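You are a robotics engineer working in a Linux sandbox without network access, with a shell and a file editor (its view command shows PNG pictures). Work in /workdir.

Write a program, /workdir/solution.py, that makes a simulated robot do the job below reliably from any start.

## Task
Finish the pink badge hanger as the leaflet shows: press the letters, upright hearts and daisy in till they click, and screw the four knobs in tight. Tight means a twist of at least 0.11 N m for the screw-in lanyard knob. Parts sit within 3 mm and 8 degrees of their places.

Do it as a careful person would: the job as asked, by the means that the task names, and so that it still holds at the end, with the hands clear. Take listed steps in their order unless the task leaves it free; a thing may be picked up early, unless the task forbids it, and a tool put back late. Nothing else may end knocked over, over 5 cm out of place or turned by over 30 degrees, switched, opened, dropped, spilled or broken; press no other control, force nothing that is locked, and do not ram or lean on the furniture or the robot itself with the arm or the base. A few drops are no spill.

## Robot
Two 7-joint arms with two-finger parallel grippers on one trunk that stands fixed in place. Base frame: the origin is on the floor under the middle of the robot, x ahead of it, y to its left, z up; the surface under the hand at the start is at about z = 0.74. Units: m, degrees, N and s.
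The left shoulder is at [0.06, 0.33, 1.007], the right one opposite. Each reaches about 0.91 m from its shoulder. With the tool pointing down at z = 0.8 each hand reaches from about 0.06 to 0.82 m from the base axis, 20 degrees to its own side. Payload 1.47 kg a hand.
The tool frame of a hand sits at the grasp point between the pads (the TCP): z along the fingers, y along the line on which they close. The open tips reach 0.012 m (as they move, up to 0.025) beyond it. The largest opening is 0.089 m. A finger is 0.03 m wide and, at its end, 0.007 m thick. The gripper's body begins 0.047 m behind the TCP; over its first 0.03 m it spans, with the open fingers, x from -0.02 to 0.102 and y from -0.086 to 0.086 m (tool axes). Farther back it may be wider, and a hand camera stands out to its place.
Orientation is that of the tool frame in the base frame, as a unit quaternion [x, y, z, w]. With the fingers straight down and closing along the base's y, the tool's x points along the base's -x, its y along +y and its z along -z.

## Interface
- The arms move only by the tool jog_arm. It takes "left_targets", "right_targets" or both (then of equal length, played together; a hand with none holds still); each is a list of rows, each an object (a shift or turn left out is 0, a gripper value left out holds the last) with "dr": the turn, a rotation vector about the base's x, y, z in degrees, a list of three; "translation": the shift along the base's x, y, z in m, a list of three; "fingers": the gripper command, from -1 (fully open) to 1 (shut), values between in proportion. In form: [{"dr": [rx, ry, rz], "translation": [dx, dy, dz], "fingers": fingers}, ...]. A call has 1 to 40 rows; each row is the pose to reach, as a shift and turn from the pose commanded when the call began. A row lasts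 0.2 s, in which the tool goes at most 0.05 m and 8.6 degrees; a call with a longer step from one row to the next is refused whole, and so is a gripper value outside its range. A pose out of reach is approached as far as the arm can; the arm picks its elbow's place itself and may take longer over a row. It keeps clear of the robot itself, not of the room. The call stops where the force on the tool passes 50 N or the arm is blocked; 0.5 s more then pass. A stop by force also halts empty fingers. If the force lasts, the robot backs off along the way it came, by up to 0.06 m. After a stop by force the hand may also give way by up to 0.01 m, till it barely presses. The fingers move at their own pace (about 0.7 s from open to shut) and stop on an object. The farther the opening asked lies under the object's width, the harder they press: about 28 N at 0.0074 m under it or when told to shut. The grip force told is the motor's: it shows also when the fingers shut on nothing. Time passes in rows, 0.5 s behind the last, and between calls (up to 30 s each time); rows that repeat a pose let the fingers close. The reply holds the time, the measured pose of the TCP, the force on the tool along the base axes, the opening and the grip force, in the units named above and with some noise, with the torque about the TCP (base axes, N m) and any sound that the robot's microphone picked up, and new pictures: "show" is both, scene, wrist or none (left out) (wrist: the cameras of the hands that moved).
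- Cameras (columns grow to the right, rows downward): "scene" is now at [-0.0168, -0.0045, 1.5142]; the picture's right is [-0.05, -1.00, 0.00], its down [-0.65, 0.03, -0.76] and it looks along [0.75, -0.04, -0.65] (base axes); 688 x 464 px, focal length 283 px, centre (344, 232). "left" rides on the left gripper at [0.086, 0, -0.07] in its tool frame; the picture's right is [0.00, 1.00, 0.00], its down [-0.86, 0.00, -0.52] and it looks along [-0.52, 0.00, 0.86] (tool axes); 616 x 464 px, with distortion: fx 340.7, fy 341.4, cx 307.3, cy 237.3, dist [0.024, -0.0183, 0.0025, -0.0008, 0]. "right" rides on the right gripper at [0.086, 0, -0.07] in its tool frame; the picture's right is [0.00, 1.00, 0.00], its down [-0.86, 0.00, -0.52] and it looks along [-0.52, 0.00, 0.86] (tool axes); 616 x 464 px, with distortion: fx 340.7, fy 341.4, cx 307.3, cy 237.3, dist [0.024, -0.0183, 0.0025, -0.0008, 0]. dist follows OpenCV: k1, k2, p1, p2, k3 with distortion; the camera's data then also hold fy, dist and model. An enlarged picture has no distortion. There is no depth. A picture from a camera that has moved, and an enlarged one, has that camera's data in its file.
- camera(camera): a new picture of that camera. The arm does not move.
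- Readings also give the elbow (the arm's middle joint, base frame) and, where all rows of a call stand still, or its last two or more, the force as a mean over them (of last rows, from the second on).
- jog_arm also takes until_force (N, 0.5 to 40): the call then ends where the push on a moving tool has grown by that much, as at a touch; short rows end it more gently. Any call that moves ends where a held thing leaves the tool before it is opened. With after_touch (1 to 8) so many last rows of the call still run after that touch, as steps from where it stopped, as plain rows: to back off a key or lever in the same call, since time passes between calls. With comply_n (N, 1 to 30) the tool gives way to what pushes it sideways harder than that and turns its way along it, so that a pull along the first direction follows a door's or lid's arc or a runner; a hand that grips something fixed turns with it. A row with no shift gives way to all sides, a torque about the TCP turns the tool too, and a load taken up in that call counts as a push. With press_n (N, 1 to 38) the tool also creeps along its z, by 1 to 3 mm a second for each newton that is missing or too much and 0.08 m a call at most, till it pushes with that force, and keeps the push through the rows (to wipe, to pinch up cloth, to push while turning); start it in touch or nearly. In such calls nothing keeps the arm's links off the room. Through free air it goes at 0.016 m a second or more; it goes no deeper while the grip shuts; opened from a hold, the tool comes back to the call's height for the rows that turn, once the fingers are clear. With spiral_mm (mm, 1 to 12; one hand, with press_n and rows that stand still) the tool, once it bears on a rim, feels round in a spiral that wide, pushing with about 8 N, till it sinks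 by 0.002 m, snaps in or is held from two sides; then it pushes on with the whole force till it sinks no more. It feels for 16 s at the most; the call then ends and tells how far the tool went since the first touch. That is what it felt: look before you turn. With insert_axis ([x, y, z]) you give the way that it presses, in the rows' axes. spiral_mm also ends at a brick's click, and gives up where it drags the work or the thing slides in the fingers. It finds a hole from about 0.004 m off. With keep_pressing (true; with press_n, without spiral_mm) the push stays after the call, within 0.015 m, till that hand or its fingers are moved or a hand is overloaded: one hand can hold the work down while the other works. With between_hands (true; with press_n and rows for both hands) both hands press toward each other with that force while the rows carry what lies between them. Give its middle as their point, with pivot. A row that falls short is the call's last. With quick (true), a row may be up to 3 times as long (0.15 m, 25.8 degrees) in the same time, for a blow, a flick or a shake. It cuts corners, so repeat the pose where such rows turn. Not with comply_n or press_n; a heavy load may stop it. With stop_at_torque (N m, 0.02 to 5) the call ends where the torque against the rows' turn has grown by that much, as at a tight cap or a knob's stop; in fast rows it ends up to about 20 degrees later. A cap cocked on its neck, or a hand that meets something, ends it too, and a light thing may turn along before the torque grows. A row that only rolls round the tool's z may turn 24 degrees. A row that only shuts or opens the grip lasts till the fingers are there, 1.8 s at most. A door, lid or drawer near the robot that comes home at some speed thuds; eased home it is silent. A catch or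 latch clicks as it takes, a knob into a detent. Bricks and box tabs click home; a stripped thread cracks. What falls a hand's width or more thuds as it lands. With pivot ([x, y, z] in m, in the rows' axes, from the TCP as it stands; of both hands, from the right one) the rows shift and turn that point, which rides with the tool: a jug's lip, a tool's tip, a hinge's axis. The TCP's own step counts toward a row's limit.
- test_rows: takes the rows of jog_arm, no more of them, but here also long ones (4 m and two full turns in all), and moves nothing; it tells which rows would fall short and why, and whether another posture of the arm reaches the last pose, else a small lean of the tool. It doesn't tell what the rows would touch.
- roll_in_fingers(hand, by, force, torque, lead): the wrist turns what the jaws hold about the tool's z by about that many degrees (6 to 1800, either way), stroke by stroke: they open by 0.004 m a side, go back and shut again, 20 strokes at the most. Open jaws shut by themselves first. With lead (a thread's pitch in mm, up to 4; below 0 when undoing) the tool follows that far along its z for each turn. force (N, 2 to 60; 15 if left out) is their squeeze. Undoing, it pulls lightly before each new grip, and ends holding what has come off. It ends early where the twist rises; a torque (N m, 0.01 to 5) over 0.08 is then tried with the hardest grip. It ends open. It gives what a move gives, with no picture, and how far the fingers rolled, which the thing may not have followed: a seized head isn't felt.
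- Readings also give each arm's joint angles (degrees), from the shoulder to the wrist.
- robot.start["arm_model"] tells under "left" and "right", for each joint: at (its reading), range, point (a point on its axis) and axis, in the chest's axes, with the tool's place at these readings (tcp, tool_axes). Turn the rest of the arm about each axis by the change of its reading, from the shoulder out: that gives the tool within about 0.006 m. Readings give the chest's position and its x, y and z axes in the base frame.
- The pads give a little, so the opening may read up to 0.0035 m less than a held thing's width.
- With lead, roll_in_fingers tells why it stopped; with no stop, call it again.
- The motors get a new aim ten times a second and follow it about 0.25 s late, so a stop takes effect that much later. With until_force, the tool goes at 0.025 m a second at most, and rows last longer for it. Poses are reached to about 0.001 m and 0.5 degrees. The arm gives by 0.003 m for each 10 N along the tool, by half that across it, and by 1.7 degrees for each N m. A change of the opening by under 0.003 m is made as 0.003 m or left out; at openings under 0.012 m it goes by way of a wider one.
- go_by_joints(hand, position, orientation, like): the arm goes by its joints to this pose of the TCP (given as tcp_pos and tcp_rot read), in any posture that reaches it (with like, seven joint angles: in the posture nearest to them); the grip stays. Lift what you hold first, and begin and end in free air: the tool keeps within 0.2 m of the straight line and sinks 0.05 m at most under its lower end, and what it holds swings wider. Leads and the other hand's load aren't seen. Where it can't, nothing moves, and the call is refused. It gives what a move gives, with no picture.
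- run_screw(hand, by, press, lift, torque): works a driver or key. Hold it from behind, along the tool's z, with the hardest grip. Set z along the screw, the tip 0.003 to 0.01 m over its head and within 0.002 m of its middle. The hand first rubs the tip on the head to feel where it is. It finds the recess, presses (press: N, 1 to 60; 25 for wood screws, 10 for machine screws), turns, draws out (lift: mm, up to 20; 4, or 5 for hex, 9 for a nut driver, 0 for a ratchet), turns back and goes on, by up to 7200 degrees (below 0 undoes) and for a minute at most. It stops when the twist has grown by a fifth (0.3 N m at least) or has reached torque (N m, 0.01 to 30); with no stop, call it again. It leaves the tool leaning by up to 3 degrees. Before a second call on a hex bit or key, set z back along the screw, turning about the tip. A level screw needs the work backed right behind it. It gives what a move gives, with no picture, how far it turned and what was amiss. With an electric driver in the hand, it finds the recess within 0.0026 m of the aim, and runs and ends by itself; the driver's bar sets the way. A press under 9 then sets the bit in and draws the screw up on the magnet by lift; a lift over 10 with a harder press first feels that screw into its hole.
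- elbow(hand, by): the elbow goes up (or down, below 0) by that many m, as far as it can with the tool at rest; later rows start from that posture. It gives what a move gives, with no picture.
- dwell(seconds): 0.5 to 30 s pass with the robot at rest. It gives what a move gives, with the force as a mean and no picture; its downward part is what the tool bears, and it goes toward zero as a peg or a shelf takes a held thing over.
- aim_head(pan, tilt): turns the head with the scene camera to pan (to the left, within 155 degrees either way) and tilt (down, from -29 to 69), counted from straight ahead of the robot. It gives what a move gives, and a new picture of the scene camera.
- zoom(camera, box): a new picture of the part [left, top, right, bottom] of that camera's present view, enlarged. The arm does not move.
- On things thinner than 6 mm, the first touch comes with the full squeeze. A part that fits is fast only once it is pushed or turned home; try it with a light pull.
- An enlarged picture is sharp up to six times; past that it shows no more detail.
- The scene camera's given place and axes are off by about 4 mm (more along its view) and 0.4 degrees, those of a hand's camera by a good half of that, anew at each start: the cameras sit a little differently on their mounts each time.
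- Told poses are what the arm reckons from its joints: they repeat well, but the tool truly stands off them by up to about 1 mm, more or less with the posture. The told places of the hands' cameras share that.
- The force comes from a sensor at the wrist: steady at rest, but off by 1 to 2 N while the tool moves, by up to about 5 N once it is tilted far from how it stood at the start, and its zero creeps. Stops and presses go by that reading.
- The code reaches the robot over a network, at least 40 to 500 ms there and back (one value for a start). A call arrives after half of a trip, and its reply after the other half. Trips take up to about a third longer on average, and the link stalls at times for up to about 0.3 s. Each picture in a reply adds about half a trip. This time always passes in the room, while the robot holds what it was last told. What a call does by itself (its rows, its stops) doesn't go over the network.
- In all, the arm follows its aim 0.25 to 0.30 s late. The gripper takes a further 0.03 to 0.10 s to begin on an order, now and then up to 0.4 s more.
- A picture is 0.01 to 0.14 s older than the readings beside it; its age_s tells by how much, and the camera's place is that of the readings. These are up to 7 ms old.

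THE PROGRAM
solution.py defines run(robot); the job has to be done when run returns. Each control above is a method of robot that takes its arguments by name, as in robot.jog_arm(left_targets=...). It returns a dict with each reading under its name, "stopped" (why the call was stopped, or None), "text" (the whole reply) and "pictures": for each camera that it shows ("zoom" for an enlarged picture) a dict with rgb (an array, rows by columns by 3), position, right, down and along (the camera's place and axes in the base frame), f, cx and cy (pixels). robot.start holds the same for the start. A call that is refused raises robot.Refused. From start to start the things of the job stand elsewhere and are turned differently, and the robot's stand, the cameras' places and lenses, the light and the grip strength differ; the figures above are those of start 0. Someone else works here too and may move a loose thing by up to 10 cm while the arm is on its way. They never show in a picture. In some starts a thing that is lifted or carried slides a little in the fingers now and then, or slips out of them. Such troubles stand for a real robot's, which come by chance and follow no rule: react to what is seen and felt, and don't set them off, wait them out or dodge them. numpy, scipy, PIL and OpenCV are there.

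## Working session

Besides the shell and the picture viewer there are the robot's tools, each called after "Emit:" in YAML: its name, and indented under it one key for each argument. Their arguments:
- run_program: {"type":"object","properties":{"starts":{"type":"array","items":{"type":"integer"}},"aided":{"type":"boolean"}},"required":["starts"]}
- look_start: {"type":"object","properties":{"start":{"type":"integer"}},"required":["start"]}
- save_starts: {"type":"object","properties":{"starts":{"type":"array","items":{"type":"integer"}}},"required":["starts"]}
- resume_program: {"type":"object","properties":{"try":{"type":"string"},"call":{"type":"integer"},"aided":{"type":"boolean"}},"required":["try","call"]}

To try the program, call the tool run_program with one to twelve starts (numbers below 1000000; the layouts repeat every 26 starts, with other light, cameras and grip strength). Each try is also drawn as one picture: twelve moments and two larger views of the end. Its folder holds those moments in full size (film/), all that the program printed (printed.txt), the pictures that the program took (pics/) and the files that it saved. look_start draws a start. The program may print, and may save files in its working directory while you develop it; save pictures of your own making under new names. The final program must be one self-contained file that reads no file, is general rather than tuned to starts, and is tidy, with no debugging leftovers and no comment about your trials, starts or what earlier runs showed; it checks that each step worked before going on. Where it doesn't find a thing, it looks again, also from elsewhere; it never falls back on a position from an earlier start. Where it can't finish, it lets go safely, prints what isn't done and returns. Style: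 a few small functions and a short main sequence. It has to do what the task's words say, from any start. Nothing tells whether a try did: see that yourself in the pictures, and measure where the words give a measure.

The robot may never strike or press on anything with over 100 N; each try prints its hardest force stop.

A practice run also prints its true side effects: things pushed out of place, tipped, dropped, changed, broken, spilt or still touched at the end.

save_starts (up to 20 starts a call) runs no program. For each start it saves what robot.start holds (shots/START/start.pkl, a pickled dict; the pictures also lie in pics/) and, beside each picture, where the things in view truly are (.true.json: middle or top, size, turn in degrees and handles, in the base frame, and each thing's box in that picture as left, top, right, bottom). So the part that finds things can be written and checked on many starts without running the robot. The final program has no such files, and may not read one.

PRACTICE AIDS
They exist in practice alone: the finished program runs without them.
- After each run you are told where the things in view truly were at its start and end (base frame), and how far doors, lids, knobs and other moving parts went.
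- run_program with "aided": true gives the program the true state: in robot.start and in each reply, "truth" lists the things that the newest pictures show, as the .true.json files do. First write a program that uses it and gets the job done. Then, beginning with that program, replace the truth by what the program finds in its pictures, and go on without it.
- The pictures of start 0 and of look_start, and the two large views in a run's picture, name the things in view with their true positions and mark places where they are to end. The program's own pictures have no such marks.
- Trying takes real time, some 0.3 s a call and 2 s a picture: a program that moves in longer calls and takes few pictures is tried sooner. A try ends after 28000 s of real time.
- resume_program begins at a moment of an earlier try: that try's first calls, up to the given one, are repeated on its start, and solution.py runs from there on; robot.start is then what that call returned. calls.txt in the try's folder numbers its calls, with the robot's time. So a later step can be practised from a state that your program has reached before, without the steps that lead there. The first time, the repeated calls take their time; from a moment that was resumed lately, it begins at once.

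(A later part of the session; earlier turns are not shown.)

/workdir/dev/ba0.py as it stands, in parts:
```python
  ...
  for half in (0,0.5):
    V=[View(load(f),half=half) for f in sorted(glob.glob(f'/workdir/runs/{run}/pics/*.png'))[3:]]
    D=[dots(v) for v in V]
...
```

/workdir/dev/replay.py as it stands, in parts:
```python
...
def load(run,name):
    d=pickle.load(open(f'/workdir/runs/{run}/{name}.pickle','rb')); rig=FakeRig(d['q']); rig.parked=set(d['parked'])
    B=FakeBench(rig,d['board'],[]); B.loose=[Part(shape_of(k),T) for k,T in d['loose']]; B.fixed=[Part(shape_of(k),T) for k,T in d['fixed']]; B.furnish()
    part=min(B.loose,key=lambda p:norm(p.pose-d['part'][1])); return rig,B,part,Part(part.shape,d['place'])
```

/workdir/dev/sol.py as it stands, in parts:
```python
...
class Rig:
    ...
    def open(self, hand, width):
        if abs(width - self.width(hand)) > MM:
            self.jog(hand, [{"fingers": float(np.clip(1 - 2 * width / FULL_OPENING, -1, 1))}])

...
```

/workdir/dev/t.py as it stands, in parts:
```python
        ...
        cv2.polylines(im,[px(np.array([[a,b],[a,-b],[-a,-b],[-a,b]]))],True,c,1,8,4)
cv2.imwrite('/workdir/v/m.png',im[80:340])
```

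Emit:
run_program:
  starts: [130,131,132,133,134,135,136,137,138,139,140,141]

```text
start 130: the program ran to its end; ended at 1719 s after 737 calls; force stops 0; side effects: none; picture: runs/019_start130/film.png
truly, at the start (base frame, m): pegged letter b middle [0.74, 0.178, 0.757], turned -4.0 degrees; pegged letter a middle [0.527, -0.312, 0.763], turned 180.0 degrees; pegged letter d middle [0.61, -0.312, 0.763], turned 0.0 degrees; pegged letter g middle [0.448, 0.243, 0.76], turned -16.0 degrees; pegged letter e middle [0.758, 0.271, 0.757], turned 55.0 degrees; pegged letter s middle [0.435, -0.203, 0.751], turned 177.0 degrees; wooden heart middle [0.472, 0.347, 0.759], turned 176.0 degrees; wooden heart middle [0.72, -0.182, 0.759], turned -57.0 degrees; wooden daisy middle [0.744, 0.087, 0.76], turned -134.0 degrees; screw-in lanyard knob middle [0.681, 0.163, 0.76], turned -34.0 degrees; screw-in lanyard knob middle [0.72, -0.264, 0.76], turned 84.0 degrees; screw-in lanyard knob middle [0.766, 0.01, 0.755], turned -9.0 degrees; screw-in lanyard knob middle [0.466, -0.354, 0.76], turned -114.0 degrees; drilled pink plaque middle [0.557, -0.025, 0.759], turned -90.0 degrees; badge hanger work board middle [0.602, -0.025, 0.75], turned -90.0 degrees
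truly, at the end (base frame, m): pegged letter b middle [0.585, 0.104, 0.77], turned -90.0 degrees; pegged letter a middle [0.585, 0.052, 0.77], turned -90.0 degrees; pegged letter d middle [0.585, 0.002, 0.77], turned -90.0 degrees; pegged letter g middle [0.584, -0.05, 0.77], turned -90.0 degrees; pegged letter e middle [0.584, -0.1, 0.77], turned -90.0 degrees; pegged letter s middle [0.584, -0.152, 0.77], turned -90.0 degrees; wooden heart middle [0.585, 0.147, 0.77], turned -89.0 degrees; wooden heart middle [0.584, -0.197, 0.77], turned -90.0 degrees; wooden daisy middle [0.52, -0.025, 0.771], turned -136.0 degrees; screw-in lanyard knob middle [0.521, 0.115, 0.786], turned 83.0 degrees; screw-in lanyard knob middle [0.52, -0.09, 0.786], turned 163.0 degrees; screw-in lanyard knob middle [0.521, 0.04, 0.786], turned 161.0 degrees; screw-in lanyard knob middle [0.52, -0.165, 0.786], turned 149.0 degrees; fabric paint middle [0.474, 0.74, 0.831], turned -90.0 degrees; folded painted t-shirt middle [0.502, 0.745, 0.771], turned -89.0 degrees; folded painted t-shirt middle [0.494, 0.737, 0.75], turned -91.0 degrees
S: the S lies differently now; looking again
All parts have clicked in and all knobs are tight.

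start 131: the program ran to its end; ended at 2080 s after 809 calls; force stops 0; side effects: none; picture: runs/019_start131/film.png
truly, at the start (base frame, m): pegged letter b middle [0.683, 0.139, 0.757], turned -46.0 degrees; pegged letter a middle [0.613, -0.441, 0.752], turned 144.0 degrees; pegged letter d middle [0.685, -0.254, 0.757], turned 88.0 degrees; pegged letter g middle [0.475, 0.331, 0.76], turned 32.0 degrees; pegged letter e middle [0.773, 0.279, 0.754], turned 33.0 degrees; pegged letter s middle [0.46, -0.32, 0.76], turned 77.0 degrees; wooden heart middle [0.802, 0.372, 0.751], turned -69.0 degrees; wooden heart middle [0.737, -0.127, 0.758], turned 92.0 degrees; wooden daisy middle [0.672, -0.043, 0.759], turned -37.0 degrees; screw-in lanyard knob middle [0.734, 0.211, 0.76], turned -39.0 degrees; screw-in lanyard knob middle [0.402, 0.076, 0.751], turned 56.0 degrees; screw-in lanyard knob middle [0.753, -0.377, 0.76], turned -56.0 degrees; screw-in lanyard knob middle [0.756, -0.062, 0.756], turned 65.0 degrees; drilled pink plaque middle [0.557, -0.025, 0.759], turned -90.0 degrees; badge hanger work board middle [0.602, -0.025, 0.75], turned -90.0 degrees; fabric paint middle [0.474, 0.74, 0.831], turned -90.0 degrees
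truly, at the end (base frame, m): pegged letter b middle [0.585, 0.104, 0.77], turned -89.0 degrees; pegged letter a middle [0.584, 0.052, 0.77], turned -90.0 degrees; pegged letter d middle [0.585, 0.002, 0.77], turned -90.0 degrees; pegged letter g middle [0.584, -0.05, 0.77], turned -90.0 degrees; pegged letter e middle [0.584, -0.1, 0.77], turned -90.0 degrees; pegged letter s middle [0.584, -0.152, 0.77], turned 90.0 degrees; wooden heart middle [0.584, 0.147, 0.77], turned -90.0 degrees; wooden heart middle [0.584, -0.197, 0.77], turned -91.0 degrees; wooden daisy middle [0.52, -0.025, 0.771], turned 90.0 degrees; screw-in lanyard knob middle [0.52, -0.09, 0.786], turned 49.0 degrees; screw-in lanyard knob middle [0.521, 0.115, 0.786], turned 0.0 degrees; screw-in lanyard knob middle [0.52, -0.165, 0.786], turned -109.0 degrees; screw-in lanyard knob middle [0.521, 0.04, 0.786], turned 63.0 degrees; fabric paint middle [0.474, 0.74, 0.831], turned -90.0 degrees; folded painted t-shirt middle [0.502, 0.745, 0.771], turned -89.0 degrees; folded painted t-shirt middle [0.494, 0.737, 0.75], turned -91.0 degrees
knob: the fingers met something at the knob; looking again
All parts have clicked in and all knobs are tight.

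start 132: the program ran to its end; ended at 2636 s after 1151 calls; force stops 0; side effects: badge heart1 is still touched; picture: runs/019_start132/film.png
truly, at the start (base frame, m): pegged letter b middle [0.44, 0.127, 0.753], turned -109.0 degrees; pegged letter a middle [0.741, -0.497, 0.759], turned 39.0 degrees; pegged letter d middle [0.428, -0.145, 0.752], turned -97.0 degrees; pegged letter g middle [0.46, 0.229, 0.76], turned 47.0 degrees; pegged letter e middle [0.767, 0.222, 0.754], turned -59.0 degrees; pegged letter s middle [0.456, -0.461, 0.756], turned -105.0 degrees; wooden heart middle [0.45, -0.002, 0.759], turned -97.0 degrees; wooden daisy middle [0.749, -0.137, 0.76], turned 158.0 degrees; screw-in lanyard knob middle [0.688, 0.028, 0.76], turned 112.0 degrees; screw-in lanyard knob middle [0.372, -0.045, 0.751], turned 115.0 degrees; screw-in lanyard knob middle [0.708, -0.352, 0.76], turned -94.0 degrees; screw-in lanyard knob middle [0.731, -0.077, 0.76], turned -104.0 degrees; drilled pink plaque middle [0.557, -0.125, 0.759], turned -90.0 degrees; badge hanger work board middle [0.602, -0.125, 0.75], turned -90.0 degrees; fabric paint middle [0.474, 0.64, 0.831], turned -90.0 degrees
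truly, at the end (base frame, m): pegged letter b middle [0.584, 0.004, 0.77], turned -90.0 degrees; pegged letter a middle [0.584, -0.048, 0.77], turned -90.0 degrees; pegged letter d middle [0.584, -0.098, 0.77], turned -90.0 degrees; pegged letter g middle [0.584, -0.15, 0.77], turned -90.0 degrees; pegged letter e middle [0.584, -0.2, 0.77], turned -90.0 degrees; pegged letter s middle [0.584, -0.252, 0.77], turned 90.0 degrees; wooden heart middle [0.584, 0.047, 0.77], turned -90.0 degrees; wooden heart middle [0.173, 0.018, 0.741], turned 0.0 degrees; wooden daisy middle [0.52, -0.125, 0.771], turned 135.0 degrees; screw-in lanyard knob middle [0.52, -0.06, 0.786], turned 145.0 degrees; screw-in lanyard knob middle [0.52, 0.015, 0.786], turned 125.0 degrees; screw-in lanyard knob middle [0.52, -0.19, 0.786], turned -110.0 degrees; screw-in lanyard knob middle [0.52, -0.265, 0.786], turned 120.0 degrees; fabric paint middle [0.474, 0.64, 0.831], turned -90.0 degrees; folded painted t-shirt middle [0.502, 0.645, 0.771], turned -89.0 degrees; folded painted t-shirt middle [0.494, 0.637, 0.75], turned -91.0 degrees
heart: the arm didn't get there: stopped in row 2 (right hand): the held thing left the tool; the commanded pose is now the measured one; looking again
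heart: the fingers can't get at the heart; looking again
heart: the heart lies differently now; looking again
Not done: heart

start 133: the program ran to its end; ended at 2307 s after 923 calls; force stops 0; side effects: none; picture: runs/019_start133/film.png
truly, at the start (base frame, m): pegged letter b middle [0.737, 0.304, 0.762], turned -141.0 degrees; pegged letter a middle [0.729, -0.506, 0.754], turned 180.0 degrees; pegged letter d middle [0.707, -0.26, 0.757], turned 58.0 degrees; pegged letter g middle [0.454, 0.221, 0.756], turned 65.0 degrees; pegged letter e middle [0.608, 0.33, 0.757], turned -150.0 degrees; pegged letter s middle [0.483, -0.482, 0.755], turned -140.0 degrees; wooden heart middle [0.661, 0.02, 0.759], turned 82.0 degrees; wooden heart middle [0.465, -0.417, 0.762], turned 105.0 degrees; wooden daisy middle [0.76, 0.216, 0.76], turned 104.0 degrees; screw-in lanyard knob middle [0.748, 0.112, 0.76], turned 132.0 degrees; screw-in lanyard knob middle [0.756, 0.025, 0.756], turned 59.0 degrees; screw-in lanyard knob middle [0.742, -0.038, 0.76], turned 28.0 degrees; screw-in lanyard knob middle [0.704, 0.076, 0.76], turned -108.0 degrees; drilled pink plaque middle [0.557, -0.075, 0.759], turned -90.0 degrees; badge hanger work board middle [0.602, -0.075, 0.75], turned -90.0 degrees
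truly, at the end (base frame, m): pegged letter b middle [0.583, 0.053, 0.77], turned -90.0 degrees; pegged letter a middle [0.583, 0.001, 0.77], turned -90.0 degrees; pegged letter d middle [0.584, -0.049, 0.77], turned -90.0 degrees; pegged letter g middle [0.584, -0.101, 0.77], turned -90.0 degrees; pegged letter e middle [0.584, -0.151, 0.77], turned -89.0 degrees; pegged letter s middle [0.584, -0.203, 0.77], turned -90.0 degrees; wooden heart middle [0.583, 0.096, 0.77], turned -90.0 degrees; wooden heart middle [0.584, -0.248, 0.77], turned -88.0 degrees; wooden daisy middle [0.52, -0.076, 0.771], turned 91.0 degrees; screw-in lanyard knob middle [0.52, -0.216, 0.786], turned 133.0 degrees; screw-in lanyard knob middle [0.52, -0.141, 0.786], turned -82.0 degrees; screw-in lanyard knob middle [0.52, -0.011, 0.786], turned 176.0 degrees; screw-in lanyard knob middle [0.519, 0.064, 0.786], turned -115.0 degrees; folded painted t-shirt middle [0.502, 0.695, 0.771], turned -89.0 degrees; folded painted t-shirt middle [0.494, 0.687, 0.75], turned -91.0 degrees
knob: the arm didn't get there: stopped in row 4 (right hand): the held thing left the tool; the commanded pose is now the measured one; looking again
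All parts have clicked in and all knobs are tight.

start 134: the program ran to its end; ended at 2146 s after 880 calls; force stops 0; side effects: none; picture: runs/019_start134/film.png
truly, at the start (base frame, m): pegged letter b middle [0.479, 0.337, 0.753], turned 170.0 degrees; pegged letter a middle [0.702, -0.282, 0.758], turned 30.0 degrees; pegged letter d middle [0.46, -0.401, 0.757], turned 113.0 degrees; pegged letter g middle [0.47, 0.215, 0.76], turned -140.0 degrees; pegged letter e middle [0.43, 0.126, 0.753], turned 128.0 degrees; pegged letter s middle [0.476, -0.487, 0.755], turned -161.0 degrees; wooden heart middle [0.785, 0.181, 0.753], turned -146.0 degrees; wooden heart middle [0.686, -0.507, 0.751], turned -53.0 degrees; wooden daisy middle [0.669, -0.057, 0.759], turned -164.0 degrees; screw-in lanyard knob middle [0.684, 0.142, 0.76], turned 85.0 degrees; screw-in lanyard knob middle [0.665, 0.037, 0.76], turned -46.0 degrees; screw-in lanyard knob middle [0.672, -0.117, 0.76], turned -166.0 degrees; screw-in lanyard knob middle [0.77, -0.359, 0.755], turned 18.0 degrees; drilled pink plaque middle [0.557, -0.075, 0.759], turned -90.0 degrees; badge hanger work board middle [0.602, -0.075, 0.75], turned -90.0 degrees; fabric paint middle [0.474, 0.69, 0.831], turned -90.0 degrees
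truly, at the end (base frame, m): pegged letter b middle [0.582, 0.055, 0.77], turned -90.0 degrees; pegged letter a middle [0.582, 0.002, 0.77], turned -90.0 degrees; pegged letter d middle [0.582, -0.047, 0.77], turned -90.0 degrees; pegged letter g middle [0.582, -0.099, 0.77], turned -90.0 degrees; pegged letter e middle [0.583, -0.149, 0.77], turned -89.0 degrees; pegged letter s middle [0.583, -0.202, 0.77], turned -90.0 degrees; wooden heart middle [0.582, 0.098, 0.77], turned -90.0 degrees; wooden heart middle [0.582, -0.246, 0.77], turned -90.0 degrees; wooden daisy middle [0.518, -0.074, 0.771], turned 135.0 degrees; screw-in lanyard knob middle [0.519, -0.139, 0.786], turned -54.0 degrees; screw-in lanyard knob middle [0.518, 0.066, 0.786], turned 116.0 degrees; screw-in lanyard knob middle [0.518, -0.009, 0.786], turned -94.0 degrees; screw-in lanyard knob middle [0.519, -0.214, 0.786], turned 149.0 degrees; folded painted t-shirt middle [0.502, 0.695, 0.771], turned -89.0 degrees; folded painted t-shirt middle [0.494, 0.687, 0.75], turned -91.0 degrees
heart: the arm didn't get there: stopped (right hand): the held thing left the tool; the commanded pose is now the measured one; looking again
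All parts have clicked in and all knobs are tight.

start 135: the program ran to its end; ended at 2117 s after 818 calls; force stops 0; side effects: none; picture: runs/019_start135/film.png
truly, at the start (base frame, m): pegged letter b middle [0.729, 0.235, 0.762], turned -174.0 degrees; pegged letter a middle [0.427, -0.311, 0.754], turned 79.0 degrees; pegged letter d middle [0.709, -0.174, 0.757], turned -95.0 degrees; pegged letter g middle [0.452, 0.256, 0.756], turned -125.0 degrees; pegged letter e middle [0.567, 0.338, 0.763], turned -90.0 degrees; pegged letter s middle [0.55, -0.463, 0.751], turned -38.0 degrees; wooden heart middle [0.68, 0.137, 0.759], turned 16.0 degrees; wooden heart middle [0.618, -0.439, 0.749], turned -8.0 degrees; wooden daisy middle [0.744, 0.32, 0.76], turned 112.0 degrees; screw-in lanyard knob middle [0.745, 0.144, 0.76], turned 62.0 degrees; screw-in lanyard knob middle [0.442, 0.058, 0.756], turned 140.0 degrees; screw-in lanyard knob middle [0.743, -0.003, 0.76], turned 151.0 degrees; screw-in lanyard knob middle [0.681, -0.261, 0.76], turned 68.0 degrees; drilled pink plaque middle [0.557, -0.025, 0.759], turned -90.0 degrees; badge hanger work board middle [0.602, -0.025, 0.75], turned -90.0 degrees
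truly, at the end (base frame, m): pegged letter b middle [0.583, 0.104, 0.77], turned -90.0 degrees; pegged letter a middle [0.583, 0.051, 0.77], turned -90.0 degrees; pegged letter d middle [0.583, 0.002, 0.77], turned -90.0 degrees; pegged letter g middle [0.583, -0.05, 0.77], turned -90.0 degrees; pegged letter e middle [0.583, -0.1, 0.77], turned -90.0 degrees; pegged letter s middle [0.583, -0.153, 0.77], turned 90.0 degrees; wooden heart middle [0.583, 0.147, 0.77], turned -90.0 degrees; wooden heart middle [0.582, -0.197, 0.77], turned -90.0 degrees; wooden daisy middle [0.519, -0.025, 0.771], turned 91.0 degrees; screw-in lanyard knob middle [0.519, -0.165, 0.786], turned 72.0 degrees; screw-in lanyard knob middle [0.519, 0.115, 0.786], turned 103.0 degrees; screw-in lanyard knob middle [0.519, 0.04, 0.786], turned -46.0 degrees; screw-in lanyard knob middle [0.519, -0.09, 0.786], turned -81.0 degrees; fabric paint middle [0.474, 0.74, 0.831], turned -90.0 degrees; folded painted t-shirt middle [0.502, 0.745, 0.771], turned -89.0 degrees; folded painted t-shirt middle [0.494, 0.737, 0.75], turned -91.0 degrees
All parts have clicked in and all knobs are tight.

start 136: the program ran to its end; ended at 1941 s after 739 calls; force stops 0; side effects: none; picture: runs/019_start136/film.png
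truly, at the start (base frame, m): pegged letter b middle [0.679, 0.284, 0.756], turned -78.0 degrees; pegged letter a middle [0.449, -0.428, 0.758], turned 38.0 degrees; pegged letter d middle [0.61, -0.412, 0.763], turned 0.0 degrees; pegged letter g middle [0.766, 0.152, 0.755], turned -91.0 degrees; pegged letter e middle [0.768, 0.247, 0.754], turned 70.0 degrees; wooden heart middle [0.47, 0.179, 0.759], turned 106.0 degrees; wooden heart middle [0.686, -0.323, 0.759], turned 109.0 degrees; wooden daisy middle [0.692, 0.162, 0.763], turned -90.0 degrees; screw-in lanyard knob middle [0.748, -0.337, 0.76], turned -59.0 degrees; screw-in lanyard knob middle [0.708, 0.092, 0.76], turned -148.0 degrees; screw-in lanyard knob middle [0.725, 0.017, 0.76], turned 57.0 degrees; screw-in lanyard knob middle [0.431, -0.201, 0.755], turned -134.0 degrees; drilled pink plaque middle [0.557, -0.125, 0.759], turned -90.0 degrees; badge hanger work board middle [0.602, -0.125, 0.75], turned -90.0 degrees
truly, at the end (base frame, m): pegged letter b middle [0.584, 0.003, 0.77], turned -90.0 degrees; pegged letter a middle [0.584, -0.049, 0.77], turned -90.0 degrees; pegged letter d middle [0.584, -0.099, 0.77], turned -90.0 degrees; pegged letter g middle [0.584, -0.151, 0.77], turned -90.0 degrees; pegged letter e middle [0.584, -0.201, 0.77], turned -89.0 degrees; pegged letter s middle [0.584, -0.253, 0.77], turned 90.0 degrees; wooden heart middle [0.584, 0.046, 0.77], turned -90.0 degrees; wooden heart middle [0.583, -0.298, 0.77], turned -88.0 degrees; wooden daisy middle [0.52, -0.126, 0.771], turned -90.0 degrees; screw-in lanyard knob middle [0.52, -0.191, 0.786], turned -101.0 degrees; screw-in lanyard knob middle [0.52, 0.014, 0.786], turned 79.0 degrees; screw-in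 lanyard knob middle [0.52, -0.266, 0.786], turned -135.0 degrees; screw-in lanyard knob middle [0.52, -0.061, 0.786], turned -174.0 degrees; fabric paint middle [0.474, 0.64, 0.831], turned -90.0 degrees; folded painted t-shirt middle [0.502, 0.645, 0.771], turned -89.0 degrees; folded painted t-shirt middle [0.494, 0.637, 0.75], turned -91.0 degrees
All parts have clicked in and all knobs are tight.

start 137: the program ran to its end; ended at 1847 s after 708 calls; force stops 0; side effects: none; picture: runs/019_start137/film.png
truly, at the start (base frame, m): pegged letter b middle [0.749, 0.141, 0.757], turned -59.0 degrees; pegged letter a middle [0.452, -0.555, 0.758], turned 148.0 degrees; pegged letter d middle [0.711, -0.361, 0.762], turned 51.0 degrees; pegged letter g middle [0.695, -0.047, 0.76], turned 70.0 degrees; pegged letter e middle [0.496, 0.191, 0.755], turned -2.0 degrees; pegged letter s middle [0.741, -0.634, 0.754], turned -32.0 degrees; wooden heart middle [0.598, 0.187, 0.75], turned 55.0 degrees; wooden heart middle [0.754, -0.559, 0.759], turned 70.0 degrees; wooden daisy middle [0.681, 0.016, 0.759], turned 9.0 degrees; screw-in lanyard knob middle [0.431, 0.056, 0.755], turned -147.0 degrees; screw-in lanyard knob middle [0.367, -0.087, 0.751], turned -24.0 degrees; screw-in lanyard knob middle [0.356, -0.358, 0.751], turned 150.0 degrees; screw-in lanyard knob middle [0.668, -0.259, 0.76], turned 5.0 degrees; drilled pink plaque middle [0.557, -0.225, 0.759], turned -90.0 degrees; badge hanger work board middle [0.602, -0.225, 0.75], turned -90.0 degrees
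truly, at the end (base frame, m): pegged letter b middle [0.583, -0.098, 0.77], turned -90.0 degrees; pegged letter a middle [0.583, -0.15, 0.77], turned -90.0 degrees; pegged letter d middle [0.583, -0.2, 0.77], turned -90.0 degrees; pegged letter g middle [0.583, -0.252, 0.77], turned -90.0 degrees; pegged letter e middle [0.584, -0.302, 0.77], turned -90.0 degrees; pegged letter s middle [0.584, -0.354, 0.77], turned 90.0 degrees; wooden heart middle [0.583, -0.055, 0.77], turned -90.0 degrees; wooden heart middle [0.583, -0.399, 0.77], turned -88.0 degrees; wooden daisy middle [0.519, -0.227, 0.771], turned 135.0 degrees; screw-in lanyard knob middle [0.52, -0.367, 0.786], turned -107.0 degrees; screw-in lanyard knob middle [0.519, -0.087, 0.786], turned 21.0 degrees; screw-in lanyard knob middle [0.52, -0.292, 0.786], turned -179.0 degrees; screw-in lanyard knob middle [0.519, -0.162, 0.786], turned 140.0 degrees; fabric paint middle [0.474, 0.54, 0.831], turned -90.0 degrees; folded painted t-shirt middle [0.502, 0.545, 0.771], turned -89.0 degrees; folded painted t-shirt middle [0.494, 0.537, 0.75], turned -91.0 degrees
All parts have clicked in and all knobs are tight.

start 138: the program ran to its end; ended at 1881 s after 679 calls; force stops 0; side effects: none; picture: runs/019_start138/film.png
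truly, at the start (base frame, m): pegged letter b middle [0.74, 0.286, 0.751], turned -102.0 degrees; pegged letter a middle [0.527, -0.412, 0.763], turned 180.0 degrees; pegged letter d middle [0.737, -0.351, 0.757], turned -37.0 degrees; pegged letter g middle [0.527, 0.162, 0.763], turned 0.0 degrees; pegged letter e middle [0.519, 0.281, 0.757], turned -139.0 degrees; pegged letter s middle [0.539, -0.543, 0.757], turned -179.0 degrees; wooden heart middle [0.652, 0.237, 0.763], turned -90.0 degrees; wooden heart middle [0.707, -0.273, 0.757], turned 47.0 degrees; wooden daisy middle [0.676, 0.038, 0.76], turned -31.0 degrees; screw-in lanyard knob middle [0.728, 0.074, 0.76], turned 97.0 degrees; screw-in lanyard knob middle [0.746, -0.056, 0.76], turned 117.0 degrees; screw-in lanyard knob middle [0.416, -0.217, 0.751], turned 147.0 degrees; screw-in lanyard knob middle [0.472, -0.406, 0.76], turned 19.0 degrees; drilled pink plaque middle [0.557, -0.125, 0.759], turned -90.0 degrees; badge hanger work board middle [0.602, -0.125, 0.75], turned -90.0 degrees
truly, at the end (base frame, m): pegged letter b middle [0.584, 0.003, 0.77], turned -89.0 degrees; pegged letter a middle [0.584, -0.049, 0.77], turned -90.0 degrees; pegged letter d middle [0.584, -0.099, 0.77], turned -90.0 degrees; pegged letter g middle [0.584, -0.151, 0.77], turned -90.0 degrees; pegged letter e middle [0.584, -0.201, 0.77], turned -90.0 degrees; pegged letter s middle [0.584, -0.253, 0.77], turned 90.0 degrees; wooden heart middle [0.584, 0.046, 0.77], turned -90.0 degrees; wooden heart middle [0.583, -0.298, 0.77], turned -90.0 degrees; wooden daisy middle [0.52, -0.126, 0.771], turned 2.0 degrees; screw-in lanyard knob middle [0.52, 0.014, 0.786], turned 115.0 degrees; screw-in lanyard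 knob middle [0.52, -0.266, 0.786], turned -68.0 degrees; screw-in lanyard knob middle [0.52, -0.061, 0.786], turned 35.0 degrees; screw-in lanyard knob middle [0.52, -0.191, 0.786], turned -115.0 degrees; fabric paint middle [0.474, 0.64, 0.831], turned -90.0 degrees; folded painted t-shirt middle [0.502, 0.645, 0.771], turned -89.0 degrees; folded painted t-shirt middle [0.494, 0.637, 0.75], turned -91.0 degrees
All parts have clicked in and all knobs are tight.

start 139: the program ran to its end; ended at 2187 s after 971 calls; force stops 0; side effects: none; picture: runs/019_start139/film.png
truly, at the start (base frame, m): pegged letter b middle [0.745, 0.154, 0.761], turned -100.0 degrees; pegged letter a middle [0.737, -0.602, 0.758], turned 156.0 degrees; pegged letter d middle [0.437, -0.416, 0.752], turned -124.0 degrees; pegged letter g middle [0.455, 0.035, 0.756], turned -89.0 degrees; pegged letter e middle [0.734, 0.04, 0.762], turned -107.0 degrees; pegged letter s middle [0.549, -0.663, 0.751], turned 46.0 degrees; wooden heart middle [0.571, 0.182, 0.751], turned -156.0 degrees; wooden heart middle [0.672, -0.466, 0.758], turned 154.0 degrees; wooden daisy middle [0.499, 0.186, 0.751], turned 4.0 degrees; screw-in lanyard knob middle [0.676, 0.008, 0.76], turned -92.0 degrees; screw-in lanyard knob middle [0.659, -0.257, 0.76], turned 176.0 degrees; screw-in lanyard knob middle [0.7, -0.456, 0.76], turned 143.0 degrees; screw-in lanyard knob middle [0.341, -0.175, 0.751], turned -170.0 degrees; drilled pink plaque middle [0.557, -0.225, 0.759], turned -90.0 degrees; badge hanger work board middle [0.602, -0.225, 0.75], turned -90.0 degrees
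truly, at the end (base frame, m): pegged letter b middle [0.585, -0.097, 0.77], turned -89.0 degrees; pegged letter a middle [0.585, -0.149, 0.77], turned -90.0 degrees; pegged letter d middle [0.585, -0.199, 0.77], turned -90.0 degrees; pegged letter g middle [0.585, -0.251, 0.77], turned -90.0 degrees; pegged letter e middle [0.585, -0.301, 0.77], turned -90.0 degrees; pegged letter s middle [0.584, -0.353, 0.77], turned -90.0 degrees; wooden heart middle [0.585, -0.054, 0.77], turned -90.0 degrees; wooden heart middle [0.584, -0.398, 0.77], turned -90.0 degrees; wooden daisy middle [0.521, -0.226, 0.771], turned -133.0 degrees; screw-in lanyard knob middle [0.521, -0.086, 0.786], turned 166.0 degrees; screw-in lanyard knob middle [0.52, -0.366, 0.786], turned -157.0 degrees; screw-in lanyard knob middle [0.521, -0.291, 0.786], turned -163.0 degrees; screw-in lanyard knob middle [0.521, -0.161, 0.786], turned 8.0 degrees; fabric paint middle [0.474, 0.54, 0.831], turned -90.0 degrees; folded painted t-shirt middle [0.502, 0.545, 0.771], turned -89.0 degrees; folded painted t-shirt middle [0.494, 0.537, 0.75], turned -91.0 degrees
All parts have clicked in and all knobs are tight.

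start 140: the program ran to its end; ended at 2105 s after 869 calls; force stops 0; side effects: none; picture: runs/019_start140/film.png
truly, at the start (base frame, m): pegged letter b middle [0.434, 0.022, 0.753], turned -149.0 degrees; pegged letter a middle [0.744, -0.562, 0.761], turned 78.0 degrees; pegged letter d middle [0.678, -0.417, 0.757], turned -97.0 degrees; pegged letter g middle [0.527, 0.062, 0.763], turned 0.0 degrees; pegged letter e middle [0.446, 0.124, 0.754], turned 78.0 degrees; pegged letter s middle [0.567, -0.587, 0.763], turned -90.0 degrees; wooden heart middle [0.56, 0.197, 0.749], turned -178.0 degrees; wooden heart middle [0.549, -0.643, 0.753], turned -99.0 degrees; wooden daisy middle [0.692, 0.062, 0.763], turned -90.0 degrees; screw-in lanyard knob middle [0.765, 0.048, 0.756], turned 140.0 degrees; screw-in lanyard knob middle [0.728, -0.264, 0.76], turned -37.0 degrees; screw-in lanyard knob middle [0.737, -0.18, 0.76], turned -176.0 degrees; screw-in lanyard knob middle [0.662, -0.019, 0.76], turned 180.0 degrees; drilled pink plaque middle [0.557, -0.225, 0.759], turned -90.0 degrees; badge hanger work board middle [0.602, -0.225, 0.75], turned -90.0 degrees; fabric paint middle [0.474, 0.54, 0.831], turned -90.0 degrees
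truly, at the end (base frame, m): pegged letter b middle [0.582, -0.098, 0.77], turned -89.0 degrees; pegged letter a middle [0.582, -0.15, 0.77], turned -90.0 degrees; pegged letter d middle [0.582, -0.199, 0.77], turned -89.0 degrees; pegged letter g middle [0.582, -0.252, 0.77], turned -90.0 degrees; pegged letter e middle [0.583, -0.302, 0.77], turned -89.0 degrees; pegged letter s middle [0.583, -0.354, 0.77], turned 91.0 degrees; wooden heart middle [0.581, -0.055, 0.77], turned -90.0 degrees; wooden heart middle [0.583, -0.399, 0.77], turned -89.0 degrees; wooden daisy middle [0.518, -0.227, 0.771], turned -89.0 degrees; screw-in lanyard knob middle [0.519, -0.367, 0.786], turned 162.0 degrees; screw-in lanyard knob middle [0.519, -0.292, 0.786], turned -86.0 degrees; screw-in lanyard knob middle [0.518, -0.162, 0.786], turned 111.0 degrees; screw-in lanyard knob middle [0.517, -0.087, 0.786], turned -175.0 degrees; fabric paint middle [0.474, 0.54, 0.831], turned -90.0 degrees; folded painted t-shirt middle [0.502, 0.545, 0.771], turned -89.0 degrees; folded painted t-shirt middle [0.494, 0.537, 0.75], turned -91.0 degrees
daisy: the daisy lies differently now; looking again
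knob: the arm didn't get there: stopped (right hand): the held thing left the tool; the commanded pose is now the measured one; looking again
All parts have clicked in and all knobs are tight.

start 141: the program ran to its end; ended at 1864 s after 786 calls; force stops 0; side effects: none; picture: runs/019_start141/film.png
truly, at the start (base frame, m): pegged letter b middle [0.612, 0.163, 0.763], turned -90.0 degrees; pegged letter a middle [0.527, -0.412, 0.763], turned 180.0 degrees; pegged letter d middle [0.746, -0.464, 0.757], turned 168.0 degrees; pegged letter g middle [0.465, 0.178, 0.76], turned -28.0 degrees; pegged letter e middle [0.768, 0.195, 0.753], turned 18.0 degrees; pegged letter s middle [0.676, -0.348, 0.76], turned 149.0 degrees; wooden heart middle [0.592, 0.329, 0.751], turned -2.0 degrees; wooden heart middle [0.549, -0.557, 0.751], turned 54.0 degrees; wooden daisy middle [0.461, 0.246, 0.76], turned -123.0 degrees; screw-in lanyard knob middle [0.665, 0.025, 0.761], turned -176.0 degrees; screw-in lanyard knob middle [0.739, -0.305, 0.76], turned 101.0 degrees; screw-in lanyard knob middle [0.702, -0.28, 0.76], turned -84.0 degrees; screw-in lanyard knob middle [0.745, -0.064, 0.76], turned 60.0 degrees; drilled pink plaque middle [0.557, -0.125, 0.759], turned -90.0 degrees; badge hanger work board middle [0.602, -0.125, 0.75], turned -90.0 degrees
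truly, at the end (base frame, m): pegged letter b middle [0.584, 0.003, 0.77], turned -90.0 degrees; pegged letter a middle [0.584, -0.049, 0.77], turned -90.0 degrees; pegged letter d middle [0.584, -0.099, 0.77], turned -90.0 degrees; pegged letter g middle [0.584, -0.151, 0.77], turned -90.0 degrees; pegged letter e middle [0.584, -0.201, 0.77], turned -90.0 degrees; pegged letter s middle [0.584, -0.253, 0.77], turned -90.0 degrees; wooden heart middle [0.584, 0.046, 0.77], turned -88.0 degrees; wooden heart middle [0.584, -0.298, 0.77], turned -92.0 degrees; wooden daisy middle [0.52, -0.126, 0.771], turned -179.0 degrees; screw-in lanyard knob middle [0.52, 0.014, 0.786], turned -179.0 degrees; screw-in lanyard knob middle [0.52, -0.266, 0.786], turned 154.0 degrees; screw-in lanyard knob middle [0.52, -0.191, 0.786], turned 43.0 degrees; screw-in lanyard knob middle [0.52, -0.061, 0.786], turned -77.0 degrees
All parts have clicked in and all knobs are tight.
```

View /workdir/runs/019_start132/film.png

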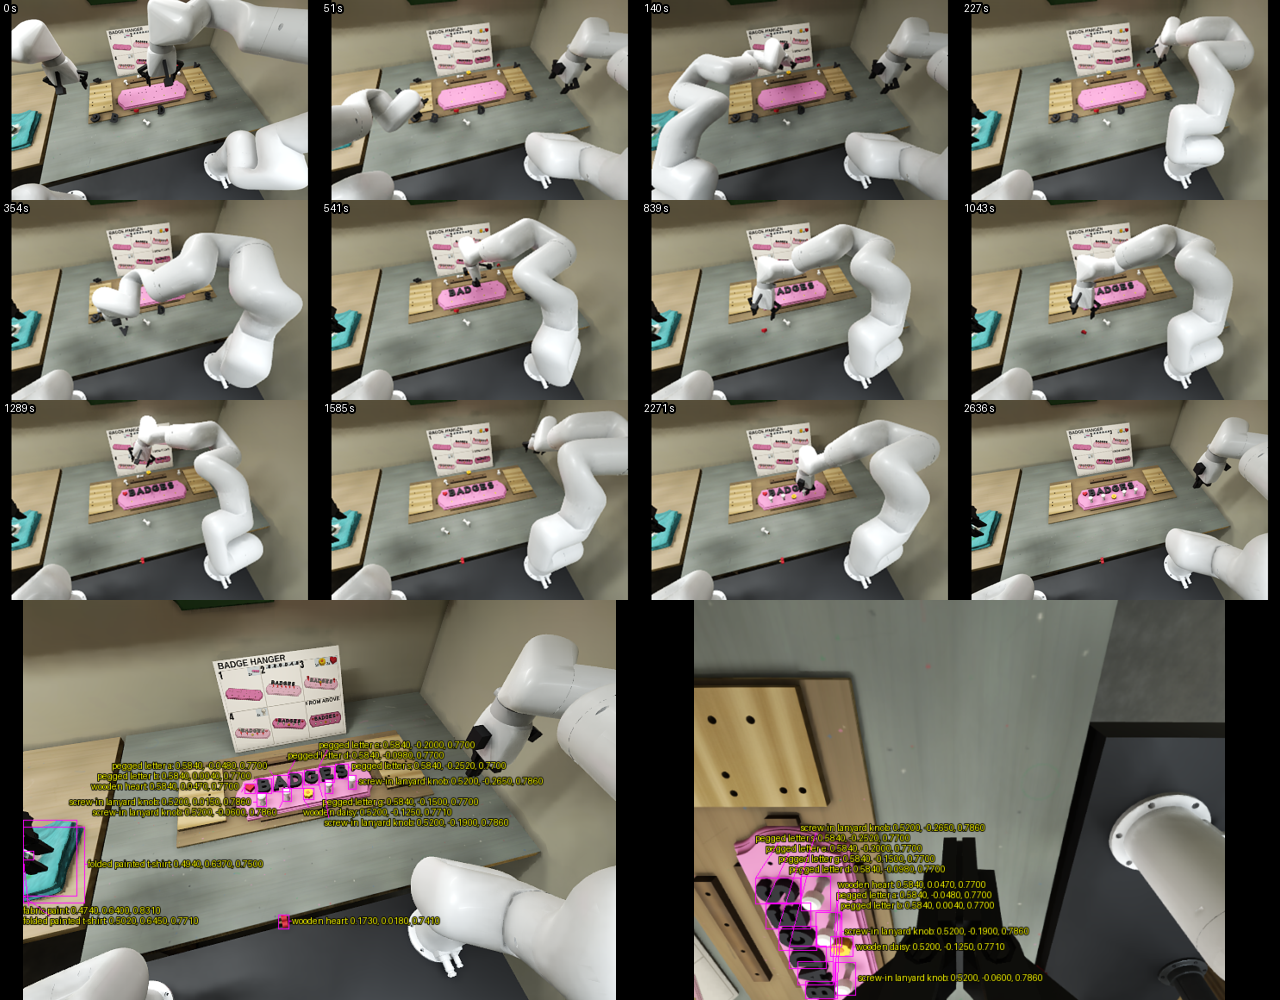

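```bash
cd /workdir; ls runs/019_start132 runs/019_start132/pics | head -20; ls runs/019_start132/pics | wc -l; head -5 runs/019_start132/calls.txt | cut -c1-300; grep -n -i "left the tool\|thud" runs/019_start132/calls.txt | cut -c1-200 | head -20
```

```text
runs/019_start132:
calls.txt
film
film.png
pics
printed.txt
solution.py

runs/019_start132/pics:
000_left.json
000_left.png
000_right.json
000_right.png
000_scene.json
000_scene.png
006_right.json
006_right.png
010_right.json
010_right.png
013_right.json
494
1 5.6 s go_by_joints
2 6.9 s dwell
3 8.5 s go_by_joints
4 9.8 s dwell
5 10.0 s camera
```

```bash
cd /workdir/runs/019_start132 && awk '$2>=770 && $2<=1200' calls.txt | awk '{printf "%s:%s:%s ", $1,$2,substr($4,1,4)} END{print ""}'; ls pics | grep png | awk -F_ '$1>=380 && $1<=640' | tr '\n' ' '; ls film; cat pics/006_right.json | head -c 600
```

```text
433:772.4:jog_ 434:775.6:jog_ 435:778.8:jog_ 436:780.4:jog_ 437:796.8:jog_ 438:798.0:jog_ 439:799.7:go_b 440:801.0:dwel 441:803.6:jog_ 442:803.8:zoom 443:805.0:jog_ 444:809.0:jog_ 445:810.2:jog_ 446:812.8:jog_ 447:813.1:zoom 448:814.6:jog_ 449:816.6:go_b 450:818.1:dwel 451:823.2:jog_ 452:825.8:jog_ 453:827.0:jog_ 454:829.0:jog_ 455:830.5:jog_ 456:831.7:jog_ 457:833.7:go_b 458:835.0:dwel 459:837.4:jog_ 460:838.8:jog_ 461:839.0:came 462:840.3:go_b 463:841.5:dwel 464:841.8:zoom 465:843.9:go_b 466:845.1:dwel 467:846.4:jog_ 468:846.6:zoom 469:851.0:jog_ 470:852.0:jog_ 471:856.8:go_b 472:858.1:dwel 473:861.0:go_b 474:862.3:dwel 475:866.0:jog_ 476:866.4:zoom 477:867.5:jog_ 478:870.5:jog_ 479:871.7:jog_ 480:874.3:jog_ 481:874.6:zoom 482:876.3:jog_ 483:877.5:jog_ 484:879.3:go_b 485:880.5:dwel 486:883.9:jog_ 487:884.2:came 488:886.6:jog_ 489:888.5:jog_ 490:888.8:zoom 491:889.2:came 492:890.7:jog_ 493:893.5:jog_ 494:911.2:jog_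 495:912.8:jog_ 496:914.6:jog_ 497:914.9:zoom 498:919.0:jog_ 499:920.9:go_b 500:922.1:dwel 501:924.5:jog_ 502:924.8:zoom 503:926.0:jog_ 504:929.0:jog_ 505:930.3:jog_ 506:932.8:jog_ 507:933.1:zoom 508:934.6:jog_ 509:935.9:go_b 510:937.2:dwel 511:939.6:jog_ 512:939.9:came 513:942.3:jog_ 514:944.3:jog_ 515:944.5:zoom 516:945.0:came 517:946.5:jog_ 518:950.8:jog_ 519:952.2:jog_ 520:953.8:jog_ 521:954.0:zoom 522:955.5:jog_ 523:956.5:go_b 524:957.7:dwel 525:959.9:jog_ 526:961.5:jog_ 527:965.5:jog_ 528:968.7:jog_ 529:971.9:jog_ 530:973.4:jog_ 531:991.1:jog_ 532:992.3:jog_ 533:995.7:go_b 534:996.9:dwel 535:999.5:go_b 536:1000.8:dwel 537:1003.8:jog_ 538:1004.1:zoom 539:1005.2:jog_ 540:1009.2:jog_ 541:1010.4:jog_ 542:1013.0:jog_ 543:1013.2:zoom 544:1015.0:jog_ 545:1016.2:jog_ 546:1017.4:jog_ 547:1021.4:go_b 548:1022.6:dwel 549:1029.2:jog_ 550:1031.6:jog_ 551:1032.8:jog_ 552:1035.0:jog_ 553:1036.4:jog_ 554:1038.5:go_b 555:1039.8:dwel 556:1041.0:jog_ 557:1043.4:jog_ 558:1043.7:came 559:1044.9:go_b 560:1046.1:dwel 561:1046.4:zoom 562:1048.6:go_b 563:1049.8:dwel 564:1050.1:zoom 565:1067.2:jog_ 566:1070.9:go_b 567:1072.2:dwel 568:1074.8:go_b 569:1076.1:dwel 570:1079.0:jog_ 571:1079.3:zoom 572:1080.5:jog_ 573:1084.3:jog_ 574:1085.5:jog_ 575:1088.2:jog_ 576:1088.5:zoom 577:1090.3:jog_ 578:1097.7:go_b 579:1099.0:dwel 580:1103.4:jog_ 581:1105.8:jog_ 582:1107.0:jog_ 583:1109.1:jog_ 584:1110.5:jog_ 585:1111.7:go_b 586:1113.2:dwel 587:1114.5:jog_ 588:1115.9:jog_ 589:1116.2:came 590:1117.5:go_b 591:1118.7:dwel 592:1119.0:zoom 593:1121.6:go_b 594:1122.9:dwel 595:1124.1:jog_ 596:1124.4:zoom 597:1129.3:jog_ 598:1130.3:jog_ 599:1131.6:jog_ 600:1132.8:jog_ 601:1135.7:go_b 602:1138.7:go_b 603:1140.0:dwel 604:1142.7:go_b 605:1143.9:dwel 606:1147.7:jog_ 607:1148.0:zoom 608:1149.2:jog_ 609:1152.2:jog_ 610:1153.4:jog_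 611:1156.0:jog_ 612:1156.3:zoom 613:1158.0:jog_ 614:1159.4:jog_ 615:1160.6:jog_ 616:1163.6:go_b 617:1164.8:dwel 618:1166.1:jog_ 619:1167.7:jog_ 620:1168.1:came 621:1169.3:go_b 622:1170.6:dwel 623:1170.8:zoom 624:1174.1:go_b 625:1175.3:dwel 626:1175.6:zoom 627:1176.1:zoom 628:1178.7:go_b 629:1179.9:dwel 630:1180.2:came 631:1181.5:go_b 632:1182.7:dwel 633:1183.0:zoom 634:1185.7:go_b 635:1187.0:dwel 636:1187.3:zoom 637:1187.8:zoom 638:1191.0:go_b 639:1192.3:dwel 640:1192.6:came 641:1194.6:go_b 642:1195.9:dwel 643:1196.1:zoom 644:1198.8:go_b 645:1200.0:dwel 
384_zoom.png 390_left.png 393_zoom.png 394_left.png 399_zoom.png 416_zoom.png 421_zoom.png 427_right.png 430_zoom.png 444_right.png 447_zoom.png 451_zoom.png 457_zoom.png 462_zoom.png 468_right.png 471_zoom.png 472_right.png 477_zoom.png 493_zoom.png 498_zoom.png 513_right.png 516_zoom.png 520_zoom.png 528_zoom.png 533_zoom.png 540_left.png 543_zoom.png 544_left.png 550_zoom.png 555_zoom.png 561_zoom.png 566_left.png 569_zoom.png 570_left.png 575_zoom.png 593_zoom.png 598_zoom.png 614_right.png 617_zoom.png 620_zoom.png 627_zoom.png 632_zoom.png 00_0s.png
01_51s.png
02_140s.png
03_227s.png
04_354s.png
05_541s.png
06_839s.png
07_1043s.png
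08_1289s.png
09_1585s.png
10_2271s.png
11_2636s.png
{"position": [0.4586, -0.1169, 1.0264], "right": [0.5056, 0.8429, 0.1839], "down": [0.771, -0.5371, 0.3423], "along": [0.3872, -0.0313, -0.9215], "f": 340.7, "cx": 307.3, "cy": 237.3, "fy": 341.4, "dist": [0.024, -0.0183, 0.0025, -0.0008, 0], "model": "radial", "age_s": 0.024}
```

```bash
cd /workdir && cat > dev/pv.py <<'EOF'
# pv.py RUN t0 t1 cols w : contact sheet of the program's pictures between two times
import sys,glob,json,cv2,numpy as np
run,t0,t1,cols,w=sys.argv[1],float(sys.argv[2]),float(sys.argv[3]),int(sys.argv[4]),int(sys.argv[5])
d='/workdir/runs/'+run
calls=[l.split() for l in open(d+'/calls.txt')]; calls=[c for c in calls if len(c)>3 and c[3] in('camera','zoom')]
pics=sorted((p for p in glob.glob(d+'/pics/*.png') if not p.split('/')[-1].startswith('000')),key=lambda p:int(p.split('/')[-1].split('_')[0]))
print(len(calls),len(pics)); T=[]
for c,p in zip(calls,pics):
    if t0<=float(c[1])<=t1:
        im=cv2.imread(p); im=cv2.resize(im,(w,w*3//4),interpolation=cv2.INTER_AREA); j=json.load(open(p[:-3]+'json'))
        cv2.putText(im,'%s %ss %s'%(c[0],c[1],p.split('/')[-1][:-4]),(3,14),0,0.45,(0,255,255),1); T.append(im)
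        e,a=np.array(j['position']),np.array(j['along'])
        r=a+np.array(j['right'])*(308-j['cx'])/j['f']+np.array(j['down'])*(232-j['cy'])/j['f']
        print(c[0],c[1],p.split('/')[-1],e,a,'centre on z=.75:',(e+r*(0.75-e[2])/r[2]).round(3))
T+=[0*T[0]]*(-len(T)%cols)
cv2.imwrite('/workdir/v/m.png',np.vstack([np.hstack(T[i:i+cols]) for i in range(0,len(T),cols)]))
EOF
python dev/pv.py 019_start132 1000 1190 5 280
```

```text
244 244
538 1004.1 593_zoom.png [ 0.8586 -0.3874  0.9007] [-0.3591  0.0326 -0.9327] centre on z=.75: [ 0.783 -0.382  0.75 ]
543 1013.2 598_zoom.png [ 0.8574 -0.3869  0.8906] [-0.3547  0.0292 -0.9345] centre on z=.75: [ 0.751 -0.379  0.75 ]
558 1043.7 614_right.png [0.3509 0.0792 0.9712] [ 0.0041  0.003  -1.    ] centre on z=.75: [0.349 0.082 0.75 ]
561 1046.4 617_zoom.png [0.3424 0.0837 0.9697] [ 0.004   0.0029 -1.    ] centre on z=.75: [0.343 0.084 0.75 ]
564 1050.1 620_zoom.png [0.247  0.1372 0.9346] [ 0.4472 -0.2568 -0.8567] centre on z=.75: [0.344 0.081 0.75 ]
571 1079.3 627_zoom.png [0.2644 0.1376 0.8846] [ 0.4277 -0.2907 -0.8559] centre on z=.75: [0.344 0.08  0.75 ]
576 1088.5 632_zoom.png [0.2638 0.137  0.8761] [ 0.4366 -0.2804 -0.8549] centre on z=.75: [0.375 0.059 0.75 ]
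589 1116.2 646_left.png [0.3504 0.0809 0.966 ] [ 7.6e-03 -6.0e-04 -1.0e+00] centre on z=.75: [0.349 0.079 0.75 ]
592 1119.0 649_zoom.png [0.3519 0.0809 0.9696] [ 4.0e-04  1.1e-03 -1.0e+00] centre on z=.75: [0.353 0.079 0.75 ]
596 1124.4 653_zoom.png [0.2349 0.095  0.9282] [ 0.5578 -0.0664 -0.8273] centre on z=.75: [0.354 0.077 0.75 ]
607 1148.0 664_zoom.png [0.3282 0.1755 0.8676] [ 0.1409 -0.6281 -0.7652] centre on z=.75: [0.354 0.072 0.75 ]
612 1156.3 669_zoom.png [0.3429 0.1675 0.8751] [ 0.122  -0.6155 -0.7786] centre on z=.75: [0.354 0.031 0.75 ]
620 1168.1 678_right.png [0.3495 0.078  0.9695] [-6.0e-04  3.7e-03 -1.0e+00] centre on z=.75: [0.352 0.077 0.75 ]
623 1170.8 681_zoom.png [0.3499 0.079  0.9695] [-8.0e-04  3.7e-03 -1.0e+00] centre on z=.75: [0.349 0.079 0.75 ]
626 1175.6 684_zoom.png [-0.0297 -0.018   1.4967] [ 0.5787 -0.144  -0.8027] centre on z=.75: [ 0.488 -0.35   0.75 ]
627 1176.1 685_zoom.png [-0.0297 -0.018   1.4967] [ 0.5787 -0.144  -0.8027] centre on z=.75: [0.488 0.186 0.75 ]
630 1180.2 688_right.png [ 0.7649 -0.1407  0.97  ] [-2.1e-03  4.0e-04 -1.0e+00] centre on z=.75: [ 0.768 -0.141  0.75 ]
633 1183.0 691_zoom.png [ 0.7649 -0.1407  0.97  ] [-2.1e-03  4.0e-04 -1.0e+00] centre on z=.75: [ 0.764 -0.141  0.75 ]
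636 1187.3 694_zoom.png [-0.0297 -0.018   1.4967] [ 0.5787 -0.144  -0.8027] centre on z=.75: [ 0.488 -0.35   0.75 ]
637 1187.8 695_zoom.png [-0.0297 -0.018   1.4967] [ 0.5787 -0.144  -0.8027] centre on z=.75: [0.488 0.186 0.75 ]
```

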